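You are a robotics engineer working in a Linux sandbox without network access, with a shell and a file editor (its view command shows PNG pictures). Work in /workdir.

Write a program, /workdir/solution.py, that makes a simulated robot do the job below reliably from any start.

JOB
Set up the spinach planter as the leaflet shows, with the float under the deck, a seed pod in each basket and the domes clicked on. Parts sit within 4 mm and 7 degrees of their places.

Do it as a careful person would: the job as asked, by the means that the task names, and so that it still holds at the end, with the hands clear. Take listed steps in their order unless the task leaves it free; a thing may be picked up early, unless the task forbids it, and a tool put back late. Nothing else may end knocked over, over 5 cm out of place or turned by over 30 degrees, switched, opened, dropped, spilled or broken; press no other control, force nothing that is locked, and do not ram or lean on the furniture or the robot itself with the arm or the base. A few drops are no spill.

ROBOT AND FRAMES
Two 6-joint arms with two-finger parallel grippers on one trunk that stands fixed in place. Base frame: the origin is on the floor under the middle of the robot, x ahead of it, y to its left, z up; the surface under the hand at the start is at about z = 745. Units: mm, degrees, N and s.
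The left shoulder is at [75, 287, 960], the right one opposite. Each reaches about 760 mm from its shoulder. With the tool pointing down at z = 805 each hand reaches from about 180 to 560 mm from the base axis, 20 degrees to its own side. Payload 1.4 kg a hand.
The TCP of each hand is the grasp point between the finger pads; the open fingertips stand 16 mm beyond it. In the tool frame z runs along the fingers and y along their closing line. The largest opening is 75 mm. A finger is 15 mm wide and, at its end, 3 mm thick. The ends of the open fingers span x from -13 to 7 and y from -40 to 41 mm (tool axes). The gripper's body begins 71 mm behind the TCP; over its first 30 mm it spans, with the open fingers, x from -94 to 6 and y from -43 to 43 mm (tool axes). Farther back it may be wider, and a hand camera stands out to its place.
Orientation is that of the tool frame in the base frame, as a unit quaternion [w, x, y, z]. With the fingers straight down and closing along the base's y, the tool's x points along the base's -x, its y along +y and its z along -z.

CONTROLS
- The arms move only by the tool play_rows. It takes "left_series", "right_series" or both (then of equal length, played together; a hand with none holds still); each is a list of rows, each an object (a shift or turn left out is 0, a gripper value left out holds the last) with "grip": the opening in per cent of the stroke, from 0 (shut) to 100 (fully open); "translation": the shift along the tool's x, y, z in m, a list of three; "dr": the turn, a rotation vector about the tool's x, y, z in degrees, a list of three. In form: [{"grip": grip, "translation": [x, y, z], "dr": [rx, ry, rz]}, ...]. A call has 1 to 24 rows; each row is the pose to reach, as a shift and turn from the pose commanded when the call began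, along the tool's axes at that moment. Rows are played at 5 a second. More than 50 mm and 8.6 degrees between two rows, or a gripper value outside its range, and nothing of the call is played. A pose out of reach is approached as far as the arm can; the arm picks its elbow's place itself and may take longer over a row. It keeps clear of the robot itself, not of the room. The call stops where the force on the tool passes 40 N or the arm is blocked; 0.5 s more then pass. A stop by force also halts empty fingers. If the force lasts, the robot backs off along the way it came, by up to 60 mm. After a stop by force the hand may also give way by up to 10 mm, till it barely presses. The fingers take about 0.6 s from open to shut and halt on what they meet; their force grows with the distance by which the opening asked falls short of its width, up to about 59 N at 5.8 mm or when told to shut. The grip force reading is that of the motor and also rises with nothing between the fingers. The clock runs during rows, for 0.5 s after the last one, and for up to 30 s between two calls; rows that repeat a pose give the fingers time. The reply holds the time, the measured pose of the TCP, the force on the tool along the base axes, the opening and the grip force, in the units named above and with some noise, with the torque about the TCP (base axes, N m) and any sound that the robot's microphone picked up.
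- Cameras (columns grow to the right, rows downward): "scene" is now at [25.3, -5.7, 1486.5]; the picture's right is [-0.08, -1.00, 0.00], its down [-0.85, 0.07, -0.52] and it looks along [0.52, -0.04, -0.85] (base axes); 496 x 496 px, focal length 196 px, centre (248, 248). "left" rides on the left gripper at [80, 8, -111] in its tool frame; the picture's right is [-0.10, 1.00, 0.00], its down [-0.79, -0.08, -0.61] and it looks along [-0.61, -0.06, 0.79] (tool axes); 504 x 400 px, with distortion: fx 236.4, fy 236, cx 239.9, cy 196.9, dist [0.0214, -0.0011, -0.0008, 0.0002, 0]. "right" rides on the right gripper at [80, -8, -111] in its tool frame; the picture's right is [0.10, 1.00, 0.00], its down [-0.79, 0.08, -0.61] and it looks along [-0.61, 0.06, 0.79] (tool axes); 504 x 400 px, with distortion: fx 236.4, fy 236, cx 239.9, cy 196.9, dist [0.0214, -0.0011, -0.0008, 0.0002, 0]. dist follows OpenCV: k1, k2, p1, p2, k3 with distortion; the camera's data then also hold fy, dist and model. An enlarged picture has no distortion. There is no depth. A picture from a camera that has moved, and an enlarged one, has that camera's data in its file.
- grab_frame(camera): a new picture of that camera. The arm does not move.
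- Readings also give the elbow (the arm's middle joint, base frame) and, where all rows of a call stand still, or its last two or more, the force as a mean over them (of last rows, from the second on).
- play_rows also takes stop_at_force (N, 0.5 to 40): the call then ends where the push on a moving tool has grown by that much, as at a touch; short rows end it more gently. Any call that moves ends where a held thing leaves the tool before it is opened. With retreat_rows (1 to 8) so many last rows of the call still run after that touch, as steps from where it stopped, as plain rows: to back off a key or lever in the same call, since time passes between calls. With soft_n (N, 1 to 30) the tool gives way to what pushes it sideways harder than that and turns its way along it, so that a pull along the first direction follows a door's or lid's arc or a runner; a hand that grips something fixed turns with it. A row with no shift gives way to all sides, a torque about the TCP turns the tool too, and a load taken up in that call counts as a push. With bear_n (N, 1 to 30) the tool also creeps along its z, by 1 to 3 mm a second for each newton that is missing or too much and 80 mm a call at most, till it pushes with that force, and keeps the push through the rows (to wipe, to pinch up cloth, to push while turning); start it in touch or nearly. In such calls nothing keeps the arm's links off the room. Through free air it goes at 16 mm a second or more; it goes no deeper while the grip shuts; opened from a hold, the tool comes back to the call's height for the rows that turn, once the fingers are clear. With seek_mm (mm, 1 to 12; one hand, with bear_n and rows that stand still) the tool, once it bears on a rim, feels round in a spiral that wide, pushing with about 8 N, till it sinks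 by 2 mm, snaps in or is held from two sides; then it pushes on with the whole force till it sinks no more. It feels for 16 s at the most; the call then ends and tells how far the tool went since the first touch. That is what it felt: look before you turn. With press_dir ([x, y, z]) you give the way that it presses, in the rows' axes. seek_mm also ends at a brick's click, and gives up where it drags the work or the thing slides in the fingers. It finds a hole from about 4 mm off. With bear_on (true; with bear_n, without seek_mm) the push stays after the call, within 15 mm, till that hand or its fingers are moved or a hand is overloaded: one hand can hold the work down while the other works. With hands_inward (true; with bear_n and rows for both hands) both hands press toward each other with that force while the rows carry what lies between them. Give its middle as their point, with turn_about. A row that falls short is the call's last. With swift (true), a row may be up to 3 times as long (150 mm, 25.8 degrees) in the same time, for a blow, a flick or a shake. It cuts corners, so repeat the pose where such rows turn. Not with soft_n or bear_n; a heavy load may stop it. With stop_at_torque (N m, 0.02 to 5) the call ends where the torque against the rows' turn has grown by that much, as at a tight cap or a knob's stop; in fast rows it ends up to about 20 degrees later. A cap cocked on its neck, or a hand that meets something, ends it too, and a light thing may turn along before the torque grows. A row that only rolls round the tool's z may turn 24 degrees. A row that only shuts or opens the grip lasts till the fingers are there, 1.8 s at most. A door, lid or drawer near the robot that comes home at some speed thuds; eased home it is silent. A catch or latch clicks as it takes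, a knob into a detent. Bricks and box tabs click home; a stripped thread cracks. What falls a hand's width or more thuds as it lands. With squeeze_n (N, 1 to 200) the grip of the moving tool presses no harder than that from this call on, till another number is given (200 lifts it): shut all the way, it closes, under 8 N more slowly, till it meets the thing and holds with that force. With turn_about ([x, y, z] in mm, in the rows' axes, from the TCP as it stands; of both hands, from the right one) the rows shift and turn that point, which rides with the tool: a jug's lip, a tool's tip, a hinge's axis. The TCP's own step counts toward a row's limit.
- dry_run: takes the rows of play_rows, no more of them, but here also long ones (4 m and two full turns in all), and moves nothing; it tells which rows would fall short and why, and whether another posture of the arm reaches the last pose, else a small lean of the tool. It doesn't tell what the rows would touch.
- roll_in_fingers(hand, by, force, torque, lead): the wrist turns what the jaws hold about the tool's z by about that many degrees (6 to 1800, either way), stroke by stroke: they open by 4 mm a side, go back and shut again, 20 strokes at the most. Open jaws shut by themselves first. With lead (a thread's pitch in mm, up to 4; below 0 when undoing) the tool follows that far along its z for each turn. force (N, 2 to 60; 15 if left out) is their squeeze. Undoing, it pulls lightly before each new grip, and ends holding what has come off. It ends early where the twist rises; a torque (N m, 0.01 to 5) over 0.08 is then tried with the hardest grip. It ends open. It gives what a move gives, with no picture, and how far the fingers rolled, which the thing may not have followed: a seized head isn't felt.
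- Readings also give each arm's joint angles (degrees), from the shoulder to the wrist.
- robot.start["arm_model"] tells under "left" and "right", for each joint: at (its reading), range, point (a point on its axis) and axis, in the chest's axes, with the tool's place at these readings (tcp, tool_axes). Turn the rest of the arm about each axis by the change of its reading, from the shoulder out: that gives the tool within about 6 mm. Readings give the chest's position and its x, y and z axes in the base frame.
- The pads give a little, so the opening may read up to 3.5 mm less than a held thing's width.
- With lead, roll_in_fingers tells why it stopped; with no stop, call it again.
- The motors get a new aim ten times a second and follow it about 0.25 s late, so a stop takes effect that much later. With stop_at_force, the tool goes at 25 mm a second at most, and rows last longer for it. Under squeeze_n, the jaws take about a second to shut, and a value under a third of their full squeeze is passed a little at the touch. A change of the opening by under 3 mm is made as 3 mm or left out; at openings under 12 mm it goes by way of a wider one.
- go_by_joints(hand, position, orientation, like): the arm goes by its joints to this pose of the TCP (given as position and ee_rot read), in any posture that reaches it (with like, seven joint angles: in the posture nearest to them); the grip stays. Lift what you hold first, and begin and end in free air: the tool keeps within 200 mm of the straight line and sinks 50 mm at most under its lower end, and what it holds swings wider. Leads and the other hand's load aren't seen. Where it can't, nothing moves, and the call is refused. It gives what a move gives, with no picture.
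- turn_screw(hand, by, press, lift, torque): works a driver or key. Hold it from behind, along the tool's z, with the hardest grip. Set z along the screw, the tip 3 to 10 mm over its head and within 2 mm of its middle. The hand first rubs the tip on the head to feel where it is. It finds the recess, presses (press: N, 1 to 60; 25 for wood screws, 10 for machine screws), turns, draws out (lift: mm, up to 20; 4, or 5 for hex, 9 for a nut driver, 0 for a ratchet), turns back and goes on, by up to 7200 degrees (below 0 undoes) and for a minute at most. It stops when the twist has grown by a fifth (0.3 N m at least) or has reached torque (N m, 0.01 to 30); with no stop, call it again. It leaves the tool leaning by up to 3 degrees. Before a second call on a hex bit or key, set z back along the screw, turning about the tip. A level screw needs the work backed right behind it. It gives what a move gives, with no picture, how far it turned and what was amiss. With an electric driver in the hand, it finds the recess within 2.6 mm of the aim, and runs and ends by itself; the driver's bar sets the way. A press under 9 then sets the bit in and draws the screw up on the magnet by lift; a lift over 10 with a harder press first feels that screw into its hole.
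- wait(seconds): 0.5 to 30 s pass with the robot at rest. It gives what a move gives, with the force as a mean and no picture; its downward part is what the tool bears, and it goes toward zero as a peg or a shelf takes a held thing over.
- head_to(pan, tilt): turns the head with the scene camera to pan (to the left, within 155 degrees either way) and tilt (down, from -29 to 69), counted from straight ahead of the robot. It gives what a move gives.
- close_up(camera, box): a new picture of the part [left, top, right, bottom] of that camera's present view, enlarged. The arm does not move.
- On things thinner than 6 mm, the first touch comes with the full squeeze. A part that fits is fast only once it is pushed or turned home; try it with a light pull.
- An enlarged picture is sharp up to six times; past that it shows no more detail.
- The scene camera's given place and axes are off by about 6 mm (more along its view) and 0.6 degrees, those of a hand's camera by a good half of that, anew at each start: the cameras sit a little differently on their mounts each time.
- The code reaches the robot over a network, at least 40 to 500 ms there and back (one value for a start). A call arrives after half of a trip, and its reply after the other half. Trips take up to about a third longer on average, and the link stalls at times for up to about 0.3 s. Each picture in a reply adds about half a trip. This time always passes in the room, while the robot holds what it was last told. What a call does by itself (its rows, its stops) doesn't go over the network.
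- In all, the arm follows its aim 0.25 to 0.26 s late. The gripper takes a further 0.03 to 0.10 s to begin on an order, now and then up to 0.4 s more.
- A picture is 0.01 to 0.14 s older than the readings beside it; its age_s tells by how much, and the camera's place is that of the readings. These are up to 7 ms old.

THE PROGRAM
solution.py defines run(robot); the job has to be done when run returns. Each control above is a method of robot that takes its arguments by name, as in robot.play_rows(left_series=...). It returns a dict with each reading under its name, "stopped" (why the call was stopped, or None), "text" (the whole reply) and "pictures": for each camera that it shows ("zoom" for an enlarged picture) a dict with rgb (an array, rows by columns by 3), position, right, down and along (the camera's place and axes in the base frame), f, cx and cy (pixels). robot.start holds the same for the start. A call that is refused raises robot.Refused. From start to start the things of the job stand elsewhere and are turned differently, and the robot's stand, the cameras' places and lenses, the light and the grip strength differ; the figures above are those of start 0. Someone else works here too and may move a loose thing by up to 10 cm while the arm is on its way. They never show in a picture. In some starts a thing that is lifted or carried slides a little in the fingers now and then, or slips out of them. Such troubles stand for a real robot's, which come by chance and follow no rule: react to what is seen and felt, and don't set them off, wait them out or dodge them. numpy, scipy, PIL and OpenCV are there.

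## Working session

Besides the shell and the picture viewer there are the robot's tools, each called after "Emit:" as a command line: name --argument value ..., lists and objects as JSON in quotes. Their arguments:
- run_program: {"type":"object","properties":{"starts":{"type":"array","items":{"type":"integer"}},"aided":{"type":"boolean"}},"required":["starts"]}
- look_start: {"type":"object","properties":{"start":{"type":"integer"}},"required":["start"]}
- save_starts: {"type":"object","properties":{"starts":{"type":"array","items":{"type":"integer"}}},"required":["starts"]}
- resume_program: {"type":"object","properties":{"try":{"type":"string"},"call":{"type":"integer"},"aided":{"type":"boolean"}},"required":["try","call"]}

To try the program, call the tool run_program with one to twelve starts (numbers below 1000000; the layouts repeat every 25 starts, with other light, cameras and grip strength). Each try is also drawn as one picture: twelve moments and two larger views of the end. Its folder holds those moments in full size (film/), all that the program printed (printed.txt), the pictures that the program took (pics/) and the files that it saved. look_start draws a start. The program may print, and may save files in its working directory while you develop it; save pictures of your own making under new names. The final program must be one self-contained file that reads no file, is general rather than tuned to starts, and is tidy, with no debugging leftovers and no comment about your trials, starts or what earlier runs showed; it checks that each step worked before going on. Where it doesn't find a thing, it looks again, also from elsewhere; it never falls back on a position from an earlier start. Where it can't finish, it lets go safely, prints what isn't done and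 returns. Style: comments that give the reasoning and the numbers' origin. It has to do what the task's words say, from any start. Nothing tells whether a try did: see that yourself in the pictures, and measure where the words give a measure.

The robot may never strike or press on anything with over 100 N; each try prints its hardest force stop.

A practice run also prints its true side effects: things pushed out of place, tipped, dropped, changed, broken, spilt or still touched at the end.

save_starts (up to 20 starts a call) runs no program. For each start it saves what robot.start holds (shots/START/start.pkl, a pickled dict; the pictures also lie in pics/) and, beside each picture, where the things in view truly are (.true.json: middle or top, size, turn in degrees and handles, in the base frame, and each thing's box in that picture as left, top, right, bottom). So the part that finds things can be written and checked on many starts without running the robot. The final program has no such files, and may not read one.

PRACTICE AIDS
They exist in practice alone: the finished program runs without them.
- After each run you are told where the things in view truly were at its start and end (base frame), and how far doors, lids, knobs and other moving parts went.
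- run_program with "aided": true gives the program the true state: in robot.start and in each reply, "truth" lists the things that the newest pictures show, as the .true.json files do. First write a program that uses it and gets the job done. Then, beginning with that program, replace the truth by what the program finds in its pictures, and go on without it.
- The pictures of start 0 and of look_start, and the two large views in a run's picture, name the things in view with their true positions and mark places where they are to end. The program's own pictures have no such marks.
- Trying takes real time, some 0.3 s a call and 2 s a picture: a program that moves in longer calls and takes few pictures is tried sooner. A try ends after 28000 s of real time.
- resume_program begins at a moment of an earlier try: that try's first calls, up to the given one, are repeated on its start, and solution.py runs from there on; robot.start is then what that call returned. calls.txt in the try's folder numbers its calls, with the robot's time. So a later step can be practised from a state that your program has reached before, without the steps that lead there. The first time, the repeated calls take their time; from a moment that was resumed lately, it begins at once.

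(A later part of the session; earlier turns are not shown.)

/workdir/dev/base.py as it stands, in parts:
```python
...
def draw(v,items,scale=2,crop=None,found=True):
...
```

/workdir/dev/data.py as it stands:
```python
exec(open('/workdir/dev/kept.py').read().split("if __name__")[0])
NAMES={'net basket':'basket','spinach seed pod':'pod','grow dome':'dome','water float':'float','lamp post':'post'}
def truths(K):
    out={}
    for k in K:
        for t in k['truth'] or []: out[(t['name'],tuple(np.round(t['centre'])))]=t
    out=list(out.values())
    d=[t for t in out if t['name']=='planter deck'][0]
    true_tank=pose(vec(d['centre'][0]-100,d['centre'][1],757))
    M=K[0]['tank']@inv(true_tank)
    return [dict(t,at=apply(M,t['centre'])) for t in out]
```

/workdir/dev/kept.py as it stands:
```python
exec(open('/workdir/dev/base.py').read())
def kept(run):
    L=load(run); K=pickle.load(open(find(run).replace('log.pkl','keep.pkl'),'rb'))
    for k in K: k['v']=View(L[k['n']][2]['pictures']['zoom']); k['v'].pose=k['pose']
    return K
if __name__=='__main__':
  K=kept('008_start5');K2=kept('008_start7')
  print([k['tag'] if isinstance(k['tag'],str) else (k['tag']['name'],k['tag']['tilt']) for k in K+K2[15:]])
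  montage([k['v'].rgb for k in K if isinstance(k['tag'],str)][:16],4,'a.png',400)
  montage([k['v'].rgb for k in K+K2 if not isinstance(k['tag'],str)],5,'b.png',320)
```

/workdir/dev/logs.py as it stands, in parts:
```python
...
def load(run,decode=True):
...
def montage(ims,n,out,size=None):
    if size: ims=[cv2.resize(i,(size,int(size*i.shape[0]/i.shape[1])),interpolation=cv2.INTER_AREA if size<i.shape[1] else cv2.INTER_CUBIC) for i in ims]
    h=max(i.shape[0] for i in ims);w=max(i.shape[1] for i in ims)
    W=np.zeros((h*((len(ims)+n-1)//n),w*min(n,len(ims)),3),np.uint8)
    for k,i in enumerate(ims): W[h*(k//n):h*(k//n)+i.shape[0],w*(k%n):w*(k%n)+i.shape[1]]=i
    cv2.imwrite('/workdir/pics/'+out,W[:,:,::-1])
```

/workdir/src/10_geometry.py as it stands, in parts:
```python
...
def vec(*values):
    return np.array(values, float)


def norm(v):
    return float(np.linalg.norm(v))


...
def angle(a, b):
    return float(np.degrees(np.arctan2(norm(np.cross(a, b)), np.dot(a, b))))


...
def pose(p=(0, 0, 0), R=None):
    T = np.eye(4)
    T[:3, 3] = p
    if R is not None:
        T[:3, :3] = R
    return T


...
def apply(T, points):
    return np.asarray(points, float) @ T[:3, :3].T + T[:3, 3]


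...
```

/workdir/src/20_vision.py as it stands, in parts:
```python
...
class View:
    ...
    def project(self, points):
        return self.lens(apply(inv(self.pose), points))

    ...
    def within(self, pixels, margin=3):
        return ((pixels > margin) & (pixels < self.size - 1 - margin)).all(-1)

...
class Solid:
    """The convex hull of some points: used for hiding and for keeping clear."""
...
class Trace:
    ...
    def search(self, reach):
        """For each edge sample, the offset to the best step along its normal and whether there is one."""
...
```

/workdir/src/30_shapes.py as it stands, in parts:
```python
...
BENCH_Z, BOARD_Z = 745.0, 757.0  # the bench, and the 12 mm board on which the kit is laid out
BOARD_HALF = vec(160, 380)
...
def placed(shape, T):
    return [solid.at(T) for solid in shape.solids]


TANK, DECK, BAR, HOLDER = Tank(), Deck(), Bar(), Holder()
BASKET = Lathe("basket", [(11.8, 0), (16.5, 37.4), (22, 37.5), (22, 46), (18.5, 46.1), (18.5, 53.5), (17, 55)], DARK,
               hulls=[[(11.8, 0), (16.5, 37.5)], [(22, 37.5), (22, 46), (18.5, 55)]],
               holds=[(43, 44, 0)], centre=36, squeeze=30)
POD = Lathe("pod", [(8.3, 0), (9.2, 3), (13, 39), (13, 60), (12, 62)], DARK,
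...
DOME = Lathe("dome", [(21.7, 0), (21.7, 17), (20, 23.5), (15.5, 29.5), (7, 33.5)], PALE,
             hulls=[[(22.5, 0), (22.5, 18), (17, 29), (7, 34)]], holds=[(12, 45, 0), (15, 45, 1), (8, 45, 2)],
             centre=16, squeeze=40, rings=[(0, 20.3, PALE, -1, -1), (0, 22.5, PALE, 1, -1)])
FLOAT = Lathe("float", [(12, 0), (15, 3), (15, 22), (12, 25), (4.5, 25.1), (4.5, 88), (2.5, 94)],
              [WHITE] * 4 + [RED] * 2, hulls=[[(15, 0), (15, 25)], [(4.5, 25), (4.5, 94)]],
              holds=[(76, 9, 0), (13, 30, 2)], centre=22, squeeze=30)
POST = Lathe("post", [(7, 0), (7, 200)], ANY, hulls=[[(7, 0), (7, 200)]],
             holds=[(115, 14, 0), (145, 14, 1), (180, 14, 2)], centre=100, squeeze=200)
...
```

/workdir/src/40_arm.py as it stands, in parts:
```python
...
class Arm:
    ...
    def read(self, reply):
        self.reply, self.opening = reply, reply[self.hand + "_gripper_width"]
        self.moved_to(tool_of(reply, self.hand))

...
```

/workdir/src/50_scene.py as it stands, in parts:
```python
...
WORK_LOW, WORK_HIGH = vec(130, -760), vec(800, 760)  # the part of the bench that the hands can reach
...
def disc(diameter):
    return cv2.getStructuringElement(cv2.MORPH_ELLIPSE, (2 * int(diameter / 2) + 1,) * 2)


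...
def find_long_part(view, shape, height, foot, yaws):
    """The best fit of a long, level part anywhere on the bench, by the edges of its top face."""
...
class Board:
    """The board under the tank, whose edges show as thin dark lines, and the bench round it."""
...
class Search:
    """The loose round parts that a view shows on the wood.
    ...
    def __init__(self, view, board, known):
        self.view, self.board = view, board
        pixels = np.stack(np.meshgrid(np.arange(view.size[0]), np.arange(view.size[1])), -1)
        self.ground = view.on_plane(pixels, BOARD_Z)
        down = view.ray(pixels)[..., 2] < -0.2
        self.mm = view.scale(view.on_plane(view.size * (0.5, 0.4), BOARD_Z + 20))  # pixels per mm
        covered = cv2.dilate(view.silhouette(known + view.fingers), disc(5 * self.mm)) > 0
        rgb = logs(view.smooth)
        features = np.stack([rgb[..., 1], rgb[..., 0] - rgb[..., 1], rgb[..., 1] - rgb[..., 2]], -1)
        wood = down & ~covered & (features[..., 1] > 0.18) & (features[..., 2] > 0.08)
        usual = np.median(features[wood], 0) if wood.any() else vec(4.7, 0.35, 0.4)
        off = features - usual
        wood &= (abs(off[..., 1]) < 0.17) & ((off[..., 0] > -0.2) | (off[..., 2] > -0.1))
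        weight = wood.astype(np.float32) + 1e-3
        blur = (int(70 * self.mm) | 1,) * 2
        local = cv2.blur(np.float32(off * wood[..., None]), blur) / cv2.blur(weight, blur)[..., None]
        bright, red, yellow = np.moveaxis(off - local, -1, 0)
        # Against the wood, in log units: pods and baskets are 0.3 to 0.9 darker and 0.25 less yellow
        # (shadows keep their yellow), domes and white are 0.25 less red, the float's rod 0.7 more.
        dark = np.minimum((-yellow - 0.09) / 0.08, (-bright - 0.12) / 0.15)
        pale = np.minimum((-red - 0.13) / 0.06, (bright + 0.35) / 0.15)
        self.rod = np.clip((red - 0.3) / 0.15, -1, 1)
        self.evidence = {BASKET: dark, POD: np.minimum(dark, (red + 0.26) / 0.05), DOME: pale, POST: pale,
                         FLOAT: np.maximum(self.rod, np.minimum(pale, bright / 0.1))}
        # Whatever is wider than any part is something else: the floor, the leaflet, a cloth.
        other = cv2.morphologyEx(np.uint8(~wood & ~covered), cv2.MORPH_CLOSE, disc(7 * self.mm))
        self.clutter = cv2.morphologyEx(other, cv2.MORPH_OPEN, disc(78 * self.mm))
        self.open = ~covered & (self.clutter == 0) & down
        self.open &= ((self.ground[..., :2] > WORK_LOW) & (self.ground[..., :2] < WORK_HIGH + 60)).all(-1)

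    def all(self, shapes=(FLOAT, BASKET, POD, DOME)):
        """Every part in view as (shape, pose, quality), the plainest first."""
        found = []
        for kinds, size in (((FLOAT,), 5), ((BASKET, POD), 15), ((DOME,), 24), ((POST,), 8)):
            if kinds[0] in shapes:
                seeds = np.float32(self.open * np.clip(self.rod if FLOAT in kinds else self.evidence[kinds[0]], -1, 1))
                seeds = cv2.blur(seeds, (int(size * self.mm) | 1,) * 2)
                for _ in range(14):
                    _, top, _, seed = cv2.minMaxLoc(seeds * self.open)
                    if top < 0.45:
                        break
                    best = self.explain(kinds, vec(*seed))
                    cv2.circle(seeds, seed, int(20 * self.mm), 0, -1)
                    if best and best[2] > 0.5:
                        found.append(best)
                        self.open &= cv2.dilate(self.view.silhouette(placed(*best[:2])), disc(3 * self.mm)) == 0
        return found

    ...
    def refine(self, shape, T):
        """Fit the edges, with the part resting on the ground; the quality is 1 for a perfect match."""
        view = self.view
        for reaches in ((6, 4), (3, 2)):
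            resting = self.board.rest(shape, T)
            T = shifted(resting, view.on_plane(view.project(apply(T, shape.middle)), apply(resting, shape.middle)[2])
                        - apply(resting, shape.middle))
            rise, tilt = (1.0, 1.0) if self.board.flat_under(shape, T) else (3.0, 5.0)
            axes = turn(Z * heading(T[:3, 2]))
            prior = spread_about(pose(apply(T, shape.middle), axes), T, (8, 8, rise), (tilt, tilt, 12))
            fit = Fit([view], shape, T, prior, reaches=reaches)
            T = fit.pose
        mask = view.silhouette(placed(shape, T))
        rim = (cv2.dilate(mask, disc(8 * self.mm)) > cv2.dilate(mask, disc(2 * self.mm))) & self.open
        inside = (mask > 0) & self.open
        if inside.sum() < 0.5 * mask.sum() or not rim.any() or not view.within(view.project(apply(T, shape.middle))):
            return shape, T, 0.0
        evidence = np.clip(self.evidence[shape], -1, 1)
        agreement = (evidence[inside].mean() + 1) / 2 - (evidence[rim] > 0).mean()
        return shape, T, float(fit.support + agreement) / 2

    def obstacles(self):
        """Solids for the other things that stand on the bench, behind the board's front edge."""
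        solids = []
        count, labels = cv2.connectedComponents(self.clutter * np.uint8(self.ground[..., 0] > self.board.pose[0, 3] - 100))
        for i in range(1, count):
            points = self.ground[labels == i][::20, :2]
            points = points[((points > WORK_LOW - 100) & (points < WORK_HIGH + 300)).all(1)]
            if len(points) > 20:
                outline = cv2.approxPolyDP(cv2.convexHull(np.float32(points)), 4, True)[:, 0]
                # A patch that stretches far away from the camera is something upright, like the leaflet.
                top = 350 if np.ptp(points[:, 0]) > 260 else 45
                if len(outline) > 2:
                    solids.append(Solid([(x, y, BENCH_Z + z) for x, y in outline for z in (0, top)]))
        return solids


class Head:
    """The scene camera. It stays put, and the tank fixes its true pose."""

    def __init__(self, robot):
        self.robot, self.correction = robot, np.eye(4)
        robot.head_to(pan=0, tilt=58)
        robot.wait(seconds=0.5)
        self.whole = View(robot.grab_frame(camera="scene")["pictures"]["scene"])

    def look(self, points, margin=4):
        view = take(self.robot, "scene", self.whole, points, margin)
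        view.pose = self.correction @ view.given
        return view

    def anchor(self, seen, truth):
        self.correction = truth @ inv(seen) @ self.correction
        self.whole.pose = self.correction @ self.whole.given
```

```bash
cd /workdir && cat > dev/t.py <<'EOF'
exec(open('/workdir/dev/data.py').read())
import time
ims=[];Q=[]
for s in (27,53,79,106,134,161):
    K=kept(f'009_start{s}'); tank=K[0]['tank']; W=[k['v'] for k in K if k['tag']=='wide']; TT=truths(K)
    B=Board(W,tank); bar=find_long_part(W[1],BAR,38,757,range(-6,7,3)).pose; h=tank@pose((200,-285,0))
    known=placed(TANK,tank)+placed(DECK,K[0]['deck'])+placed(BAR,bar)+placed(HOLDER,h)+sum((placed(POST,h@T) for T in HOLDER.holes),[])
    for i,k in enumerate(K):
        if k['tag'] not in('wide','near'): continue
        v=k['v']; v.blockers=known; t0=time.time(); S=Search(v,B,known); F=S.all(); dt=time.time()-t0
        hit=set()
        for sh,T,q in F:
            c=apply(T,(0,0,sh.height/2)); t=min(TT,key=lambda t:norm(t['at']-c)); tilt=angle(T[:3,2],Z); hit.add(id(t))
            bad=NAMES.get(t['name'])!=sh.name or norm(t['at']-c)>5 or abs(tilt-t['tilt'])>8
            if bad: print(s,i,sh.name,'q',round(q,2),'err',(c-t['at']).round(),'tilt',round(tilt),t['tilt'],t['name'],v.project(c).round())
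            else: Q.append((sh.name,k['tag'],q))
        for t in TT:
            if NAMES.get(t['name'],'post')!='post' and id(t) not in hit and v.within(v.project(t['at']),30): print(s,i,'MISSED',t['name'],t['tilt'],v.project(t['at']).round())
        if i in (0,2) and s in (27,106,161):
            im=draw(v,[(a,b) for a,b,c in F],1); im[S.clutter>0]//=2; ims.append(im); print(round(dt,1),[ (o.points.min(0),o.points.max(0)) for o in S.obstacles()])
for n in ('basket','pod','dome','float'):
    for tag in ('wide','near'): print(n,tag,np.percentile([q for a,b,q in Q if (a,b)==(n,tag)],[0,10,50]))
montage(ims,3,'a.png')
EOF
python3 dev/t.py | sed 's/array//g; s/  */ /g'
```

```text
1.4 [(([474.22, 836.99, 745. ]), ([ 914.99, 1059.95, 1095. ])), (([304.44, 702.04, 745. ]), ([341.92, 797.45, 790. ]))]
27 2 float q 0.74 err [ 24. -27. -35.] tilt 95 0 water float [261. 211.]
27 2 dome q 0.88 err [ 49. -69. -42.] tilt 1 0 water float [282. 199.]
0.6 [(([ 581.02, -562.72, 745. ]), ([ 960.57, -134.11, 1095. ])), (([ 585.97, -769.33, 745. ]), ([ 761.2 , -611.04, 790. ]))]
27 5 basket q 0.54 err [-56. 79. -8.] tilt 76 0 net basket [444. 487.]
27 6 pod q 0.72 err [300. 475. -31.] tilt 84 0 spinach seed pod [ 4. 21.]
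27 7 dome q 0.77 err [-6. 8. 0.] tilt 179 0 grow dome [453. 171.]
27 9 dome q 0.85 err [ 49. -69. -42.] tilt 0 0 water float [186. 58.]
27 10 dome q 0.83 err [ 46. -67. -38.] tilt 14 0 water float [290. 311.]
53 0 basket q 0.88 err [ 12. 5. -10.] tilt 91 0 net basket [419. 130.]
53 1 float q 0.73 err [ 3. -5. 0.] tilt 1 0 water float [494. 239.]
53 1 basket q 0.88 err [ 13. 5. -10.] tilt 90 0 net basket [ 75. 115.]
53 1 dome q 0.78 err [ -37. -132. -95.] tilt 179 0 lamp post [491. 160.]
53 1 dome q 0.52 err [ 176. -169. -95.] tilt 0 0 lamp post [485. 68.]
53 2 dome q 0.77 err [ -37. -133. -95.] tilt 180 0 lamp post [142. 167.]
53 4 basket q 0.88 err [10. 4. -7.] tilt 90 0 net basket [190. 142.]
53 5 basket q 0.6 err [-174. 111. -12.] tilt 77 0 spinach seed pod [133. 492.]
53 6 basket q 0.88 err [10. 4. -7.] tilt 90 0 net basket [444. 142.]
53 6 dome q 0.54 err [122. -3. -22.] tilt 1 0 net basket [476. 61.]
53 7 pod q 0.52 err [-241. 53. -35.] tilt 84 0 water float [252. 484.]
53 7 pod q 0.55 err [-241. -20. -35.] tilt 84 0 water float [366. 485.]
53 7 pod q 0.73 err [-242. -72. -35.] tilt 84 0 water float [448. 486.]
53 7 pod q 0.57 err [-254. 107. -17.] tilt 84 0 grow dome [ 48. 482.]
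53 7 pod q 0.64 err [-254. 48. -17.] tilt 84 0 grow dome [142. 483.]
53 8 dome q 0.78 err [ -35. -133. -95.] tilt 179 0 lamp post [333. 227.]
53 9 pod q 0.73 err [-263. -153. -35.] tilt 84 0 water float [282. 498.]
53 10 dome q 0.78 err [ -35. -133. -95.] tilt 179 0 lamp post [ 70. 223.]
79 0 basket q 0.74 err [-3. -2. 4.] tilt 87 75 net basket [407. 253.]
79 1 basket q 0.74 err [-2. -1. 3.] tilt 83 75 net basket [ 61. 255.]
79 2 dome q 0.96 err [115. 2. -0.] tilt 17 18 grow dome [228. 186.]
79 3 MISSED net basket 0 [273. 236.]
79 4 basket q 0.68 err [-3. -0. 5.] tilt 95 75 net basket [152. 438.]
79 6 MISSED net basket 75 [442. 435.]
79 9 dome q 0.93 err [112. 5. 5.] tilt 16 18 grow dome [163. 25.]
79 9 dome q 0.91 err [-3. 3. 5.] tilt 13 18 grow dome [211. 142.]
79 9 dome q 0.87 err [-3. 5. 9.] tilt 22 25 grow dome [254. 347.]
79 10 dome q 0.88 err [111. 6. 6.] tilt 14 18 grow dome [262. 266.]
79 10 dome q 0.92 err [-4. 5. 7.] tilt 12 18 grow dome [318. 402.]
1.0 [(([724.14, 147.69, 745. ]), ([1035.43, 234.79, 1095. ])), (([ 705.17, 1041.22, 745. ]), ([ 881.11, 1059.63, 790. ]))]
106 1 dome q 0.84 err [ -16. -103. -12.] tilt 1 0 grow dome [490. 247.]
106 1 dome q 0.58 err [205. -88. -6.] tilt 0 18 grow dome [487. 81.]
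106 1 MISSED water float 0 [381. 270.]
106 2 dome q 0.84 err [ -15. -104. -12.] tilt 0 0 grow dome [146. 245.]
106 2 MISSED water float 0 [ 46. 267.]
0.6 [(([ 643.75, -337.97, 745. ]), ([1034.98, -135.6 , 1095. ])), (([ 656.71, -553.03, 745. ]), ([ 827.31, -393.2 , 790. ])), (([ 363.05, -859.22, 745. ]), ([ 545.33, -750.61, 790. ]))]
106 7 pod q 0.51 err [-124. 38. -11.] tilt 84 18 grow dome [228. 491.]
106 7 dome q 0.91 err [-5. 3. 12.] tilt 17 18 grow dome [257. 288.]
106 7 dome q 0.75 err [ -15. -104. -12.] tilt 1 0 grow dome [258. 125.]
106 8 dome q 0.73 err [ -15. -104. -12.] tilt 1 0 grow dome [334. 432.]
106 8 dome q 0.79 err [-2. -0. 5.] tilt 16 18 grow dome [265. 261.]
106 10 dome q 0.73 err [ -15. -104. -12.] tilt 1 0 grow dome [ 42. 408.]
134 0 pod q 0.83 err [ 20. 13. -18.] tilt 89 0 spinach seed pod [414. 133.]
134 0 pod q 0.52 err [ -7. 441. -19.] tilt 84 0 spinach seed pod [ 96. 269.]
134 1 pod q 0.85 err [ 20. 13. -18.] tilt 89 0 spinach seed pod [ 67. 124.]
134 2 dome q 0.95 err [-91. 68. 12.] tilt 15 99 water float [225. 274.]
134 4 pod q 0.92 err [ 5. 5. -3.] tilt 1 0 spinach seed pod [173. 146.]
134 5 basket q 0.88 err [2. 4. 1.] tilt 2 0 net basket [432. 23.]
134 6 pod q 0.91 err [ 5. 5. -3.] tilt 1 0 spinach seed pod [453. 143.]
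134 6 pod q 0.55 err [12. 9. 0.] tilt 179 0 spinach seed pod [486. 328.]
134 7 dome q 0.88 err [ 7. -113. -0.] tilt 15 0 grow dome [461. 193.]
134 7 dome q 0.86 err [-2. 2. 5.] tilt 3 0 grow dome [297. 202.]
134 8 dome q 0.52 err [ 178. -160. -95.] tilt 1 0 lamp post [485. 20.]
134 9 dome q 0.85 err [ 8. -113. -3.] tilt 18 0 grow dome [154. 202.]
134 10 dome q 0.86 err [ 8. -115. -3.] tilt 12 0 grow dome [252. 473.]
161 0 basket q 0.88 err [3. 5. 0.] tilt 1 0 net basket [399. 173.]
0.9 [(([592.47, 139.45, 745. ]), ([1004.01, 298.55, 1095. ])), (([445.88, 861.56, 745. ]), ([ 916.21, 1059.37, 1095. ])), (([314. , 718.96, 745. ]), ([338.27, 830.59, 790. ]))]
161 1 basket q 0.88 err [3. 5. 0.] tilt 1 0 net basket [ 66. 171.]
161 2 dome q 0.94 err [ 26. -83. -95.] tilt 0 0 lamp post [246. 176.]
0.6 [(([ 624.99, -273.52, 745. ]), ([1002.64, -137.11, 1095. ])), (([ 598.6 , -750.12, 745. ]), ([ 773.93, -600.7 , 790. ]))]
161 4 basket q 0.87 err [3. 5. 0.] tilt 1 0 net basket [158. 251.]
161 6 basket q 0.89 err [3. 5. 0.] tilt 1 0 net basket [455. 251.]
161 9 dome q 0.82 err [ 25. -83. -95.] tilt 1 0 lamp post [151. 14.]
161 9 dome q 0.92 err [-5. 7. 10.] tilt 1 0 grow dome [170. 197.]
161 10 dome q 0.83 err [ 27. -84. -95.] tilt 1 0 lamp post [247. 257.]
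basket wide [0.7 0.8 0.84]
basket near [0.6 0.76 0.85]
pod wide [0.72 0.76 0.85]
pod near [0.77 0.86 0.91]
dome wide [0.57 0.76 0.86]
dome near [0.65 0.72 0.81]
float wide [0.72 0.75 0.85]
float near [0.73 0.75 0.78]
```

View /workdir/pics/a.png

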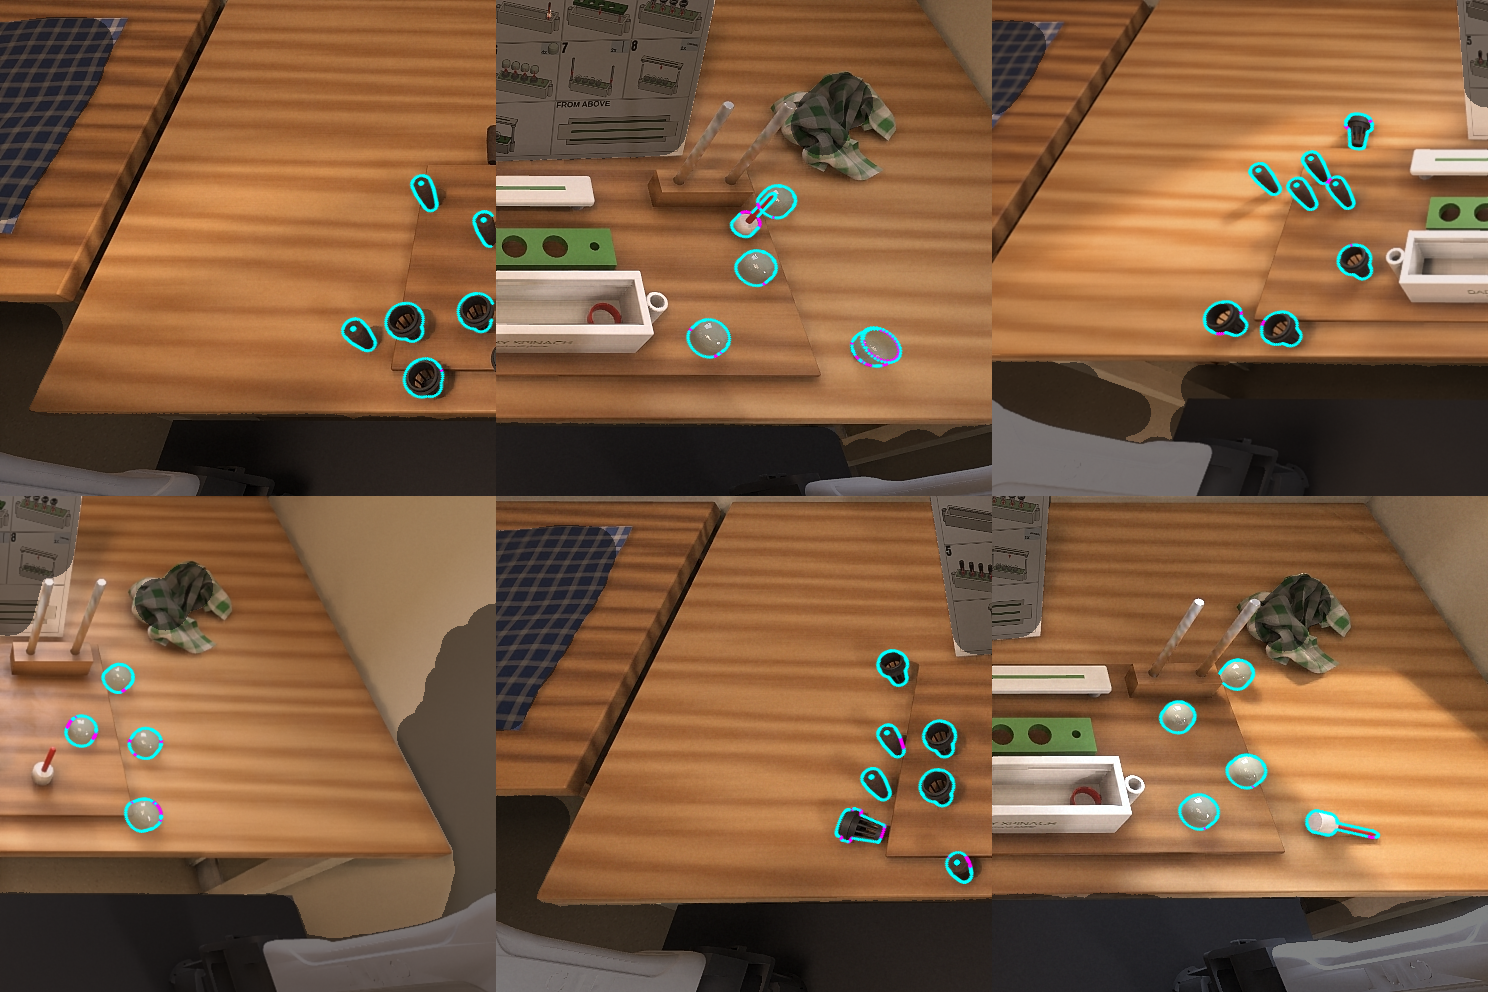

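```bash
cd /workdir && python3 - <<'EOF'
s=open('src/50_scene.py').read()
a=s.index("        # Whatever is wider than any part"); b=s.index("    def all(self")
s=s[:a]+'''        self.other = ~wood & ~covered & down
        # The bench ends 60 mm before the board, and the floor beyond it is dark too.
        self.open = ~covered & down & (self.ground[..., 0] > board.pose[0, 3] - BOARD_HALF[0] - 50)

'''+s[b:]
a=s.index("    def obstacles(self):"); b=s.index("class Head:")
s=s[:a]+'''    def clutter(self):
        """Solids for what is wider than any part, such as the leaflet; they are left out of the search."""
        other = cv2.morphologyEx(np.uint8(self.other & self.open), cv2.MORPH_CLOSE, disc(7 * self.mm))
        wide = cv2.dilate(cv2.erode(other, disc(78 * self.mm)), disc(110 * self.mm)) & other
        count, labels = cv2.connectedComponents(wide)
        solids = []
        for patch in (labels == i for i in range(1, count)):
            points = np.minimum(self.ground[patch][:, :2], WORK_HIGH + 400)
            outline = cv2.approxPolyDP(cv2.convexHull(np.float32(points)), 4, True)[:, 0]
            if patch.sum() > (60 * self.mm) ** 2 and len(outline) > 2 and np.median(self.evidence[BASKET][patch]) < 0:
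                # A patch that stretches far away from the camera is something upright.
                top = 350 if np.ptp(points[:, 0]) > 260 else 40
                solids.append(Solid([(x, y, BENCH_Z + z) for x, y in outline for z in (0, top)]))
                self.open &= ~patch
        return solids


'''+s[b:]
s=s.replace('''                seeds = cv2.blur(seeds, (int(size * self.mm) | 1,) * 2)
''','''                seeds = cv2.blur(seeds, (int(size * self.mm) | 1,) * 2)
                seeds *= ((self.ground[..., :2] > WORK_LOW) & (self.ground[..., :2] < WORK_HIGH)).all(-1)
''')
s=s.replace("(((FLOAT,), 5),","(((FLOAT,), 3),")
s=s.replace("return shape, T, float(fit.support + agreement) / 2","return shape, T, float(fit.support + agreement) / 2 + 0.04 * (T[2, 2] > 0.9)  # most parts stand upright")
s=s.replace("self.rod = np.clip((red - 0.3) / 0.15, -1, 1)","self.rod = (red - 0.25) / 0.12")
s=s.replace('''        return solids


class Head''','''        return solids


class Head''')
open('src/50_scene.py','w').write(s)
s=open('src/30_shapes.py').read()
s=s.replace("holds=[(43, 44, 0)], centre=36, squeeze=30)","holds=[(43, 44, 0)], centre=36, squeeze=30, rings=[(55, 15.5, vec(0.6, 0.6, 0.6), -1, 1)])")
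open('src/30_shapes.py','w').write(s)
s=open('dev/data.py').read()
s=s.replace("    out=list(out.values())","""    import json,glob
    for f in glob.glob(f'/workdir/shots/{layout}/pics/*.true.json'):
        d=json.load(open(f))
        for t in (d if isinstance(d,list) else d.get('things',d)): out[(t['name'],tuple(np.round(t['centre'])))]=t
    out=list(out.values())""").replace("def truths(K):","def truths(K,layout):")
open('dev/data.py','w').write(s)
s=open('dev/t.py').read()
s=s.replace("truths(K)","truths(K,s%25)").replace("S=Search(v,B,known); F","S=Search(v,B,known+(C if i>2 else [])); C=(C if i else [])+(S.clutter() if i<3 else []); F")
s=s.replace("im[S.clutter>0]//=2; ims.append(im); print(round(dt,1),[ (o.points.min(0),o.points.max(0)) for o in S.obstacles()])","im[~S.open]//=2; ims.append(im)")
s=s.replace("            if bad: print","            if bad and not (sh is DOME and norm(t['at']-c)>40 and q>0.72) and not (norm(t['at']-c)<8 and abs(tilt-t['tilt'])<10): print").replace("else: Q.append","elif not bad: Q.append")
open('dev/t.py','w').write(s)
EOF
python3 dev/t.py | sed 's/array//g; s/  */ /g'
```

```text
27 6 pod q 0.72 err [300. 475. -31.] tilt 84 0 spinach seed pod [ 4. 21.]
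53 1 dome q 0.56 err [213. -40. -0.] tilt 0 180 grow dome [485. 68.]
53 1 dome q 0.53 err [180. -38. -0.] tilt 0 180 grow dome [488. 82.]
53 4 basket q 0.88 err [10. 4. -7.] tilt 90 0 net basket [190. 142.]
79 0 basket q 0.74 err [-3. -2. 4.] tilt 87 75 net basket [407. 253.]
79 2 dome q 0.52 err [ 239. -220. -6.] tilt 1 18 grow dome [325. 133.]
79 4 basket q 0.68 err [-3. -0. 5.] tilt 95 75 net basket [152. 438.]
79 6 MISSED net basket 75 [442. 435.]
79 9 dome q 0.91 err [-3. 5. 9.] tilt 22 25 grow dome [254. 347.]
79 10 dome q 0.96 err [-4. 5. 7.] tilt 12 18 grow dome [318. 402.]
106 0 dome q 0.55 err [107. 81. -14.] tilt 1 0 grow light bar [486. 124.]
106 0 MISSED net basket 76 [365. 132.]
106 1 dome q 0.62 err [205. -88. -6.] tilt 0 18 grow dome [487. 81.]
106 1 MISSED water float 0 [381. 270.]
106 2 dome q 0.56 err [ 166. -223. -6.] tilt 0 18 grow dome [219. 110.]
106 2 MISSED water float 0 [ 46. 267.]
106 4 MISSED net basket 76 [ 69. 134.]
106 6 MISSED net basket 76 [369. 146.]
106 7 dome q 0.95 err [-5. 3. 12.] tilt 17 18 grow dome [257. 288.]
134 6 pod q 0.55 err [12. 9. 0.] tilt 179 0 spinach seed pod [486. 328.]
161 9 dome q 0.96 err [-5. 7. 10.] tilt 1 0 grow dome [170. 197.]
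basket wide [0.7 0.82 0.86]
basket near [0.6 0.76 0.86]
pod wide [0.76 0.8 0.89]
pod near [0.81 0.9 0.95]
dome wide [0.61 0.78 0.89]
dome near [0.69 0.76 0.84]
float wide [0.76 0.76 0.84]
float near [0.75 0.77 0.82]
```

```bash
cd /workdir && cat build.sh && ls -la src dev runs | head -100
```

```text
#!/bin/bash
# build.sh exp.py  -> dev build with an experiment's run(); build.sh dev -> full program with log; build.sh final
cd /workdir
case $1 in
 final) cat src/*.py > solution.py;;
 dev) cat src/*.py dev/harness.py > solution.py;;
 *) cat src/*.py "$@" dev/harness.py > solution.py;;
esac
python3 -m py_compile solution.py && wc -l solution.py; date
dev:
total 260600
drwxr-xr-x  2 agent agent      4096 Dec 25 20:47 .
drwxr-xr-x 10 agent agent      4096 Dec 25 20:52 ..
-rw-r--r--  1 agent agent 133389829 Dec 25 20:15 006_start1.pkl
-rw-r--r--  1 agent agent 133389945 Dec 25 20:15 006_start5.pkl
-rw-r--r--  1 agent agent      1632 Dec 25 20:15 base.py
-rw-r--r--  1 agent agent      2908 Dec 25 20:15 calib0.py
-rw-r--r--  1 agent agent      2284 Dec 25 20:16 calib1.py
-rw-r--r--  1 agent agent      2711 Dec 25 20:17 calib2.py
-rw-r--r--  1 agent agent      2967 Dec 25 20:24 common.py
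-rw-r--r--  1 agent agent       784 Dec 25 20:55 data.py
-rw-r--r--  1 agent agent      2858 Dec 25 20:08 exp_collect.py
-rw-r--r--  1 agent agent      1439 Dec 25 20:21 exp_fine.py
-rw-r--r--  1 agent agent      2270 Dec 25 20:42 exp_press.py
-rw-r--r--  1 agent agent      2197 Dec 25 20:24 exp_shapes.py
-rw-r--r--  1 agent agent      1313 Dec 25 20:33 exp_survey.py
-rw-r--r--  1 agent agent      1391 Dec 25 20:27 harness.py
-rw-r--r--  1 agent agent       582 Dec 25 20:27 kept.py
-rw-r--r--  1 agent agent       758 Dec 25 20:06 kin0.py
-rw-r--r--  1 agent agent       946 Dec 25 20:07 logs.py
-rw-r--r--  1 agent agent      1755 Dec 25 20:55 t.py

runs:
total 80
drwxr-xr-x 20 agent agent 4096 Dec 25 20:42 .
drwxr-xr-x 10 agent agent 4096 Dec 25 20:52 ..
drwxr-xr-x  3 agent agent 4096 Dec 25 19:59 002_start1
drwxr-xr-x  4 agent agent 4096 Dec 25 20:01 003_start1
drwxr-xr-x  4 agent agent 4096 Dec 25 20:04 004_start1
drwxr-xr-x  4 agent agent 4096 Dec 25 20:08 005_start1
drwxr-xr-x  4 agent agent 4096 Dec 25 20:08 005_start5
drwxr-xr-x  4 agent agent 4096 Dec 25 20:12 006_start1
drwxr-xr-x  4 agent agent 4096 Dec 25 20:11 006_start5
drwxr-xr-x  4 agent agent 4096 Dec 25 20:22 007_start10
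drwxr-xr-x  4 agent agent 4096 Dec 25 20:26 008_start5
drwxr-xr-x  4 agent agent 4096 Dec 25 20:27 008_start7
drwxr-xr-x  4 agent agent 4096 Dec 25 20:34 009_start106
drwxr-xr-x  4 agent agent 4096 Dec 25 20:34 009_start134
drwxr-xr-x  4 agent agent 4096 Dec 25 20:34 009_start161
drwxr-xr-x  4 agent agent 4096 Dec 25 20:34 009_start27
drwxr-xr-x  4 agent agent 4096 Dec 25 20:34 009_start53
drwxr-xr-x  4 agent agent 4096 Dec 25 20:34 009_start79
drwxr-xr-x  4 agent agent 4096 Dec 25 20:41 010_start0
drwxr-xr-x  4 agent agent 4096 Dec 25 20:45 011_start0

src:
total 76
drwxr-xr-x  2 agent agent  4096 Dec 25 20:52 .
drwxr-xr-x 10 agent agent  4096 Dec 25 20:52 ..
-rw-r--r--  1 agent agent  4821 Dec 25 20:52 10_geometry.py
-rw-r--r--  1 agent agent 13361 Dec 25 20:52 20_vision.py
-rw-r--r--  1 agent agent 13222 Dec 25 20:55 30_shapes.py
-rw-r--r--  1 agent agent  9294 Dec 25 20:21 40_arm.py
-rw-r--r--  1 agent agent 14248 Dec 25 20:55 50_scene.py
```

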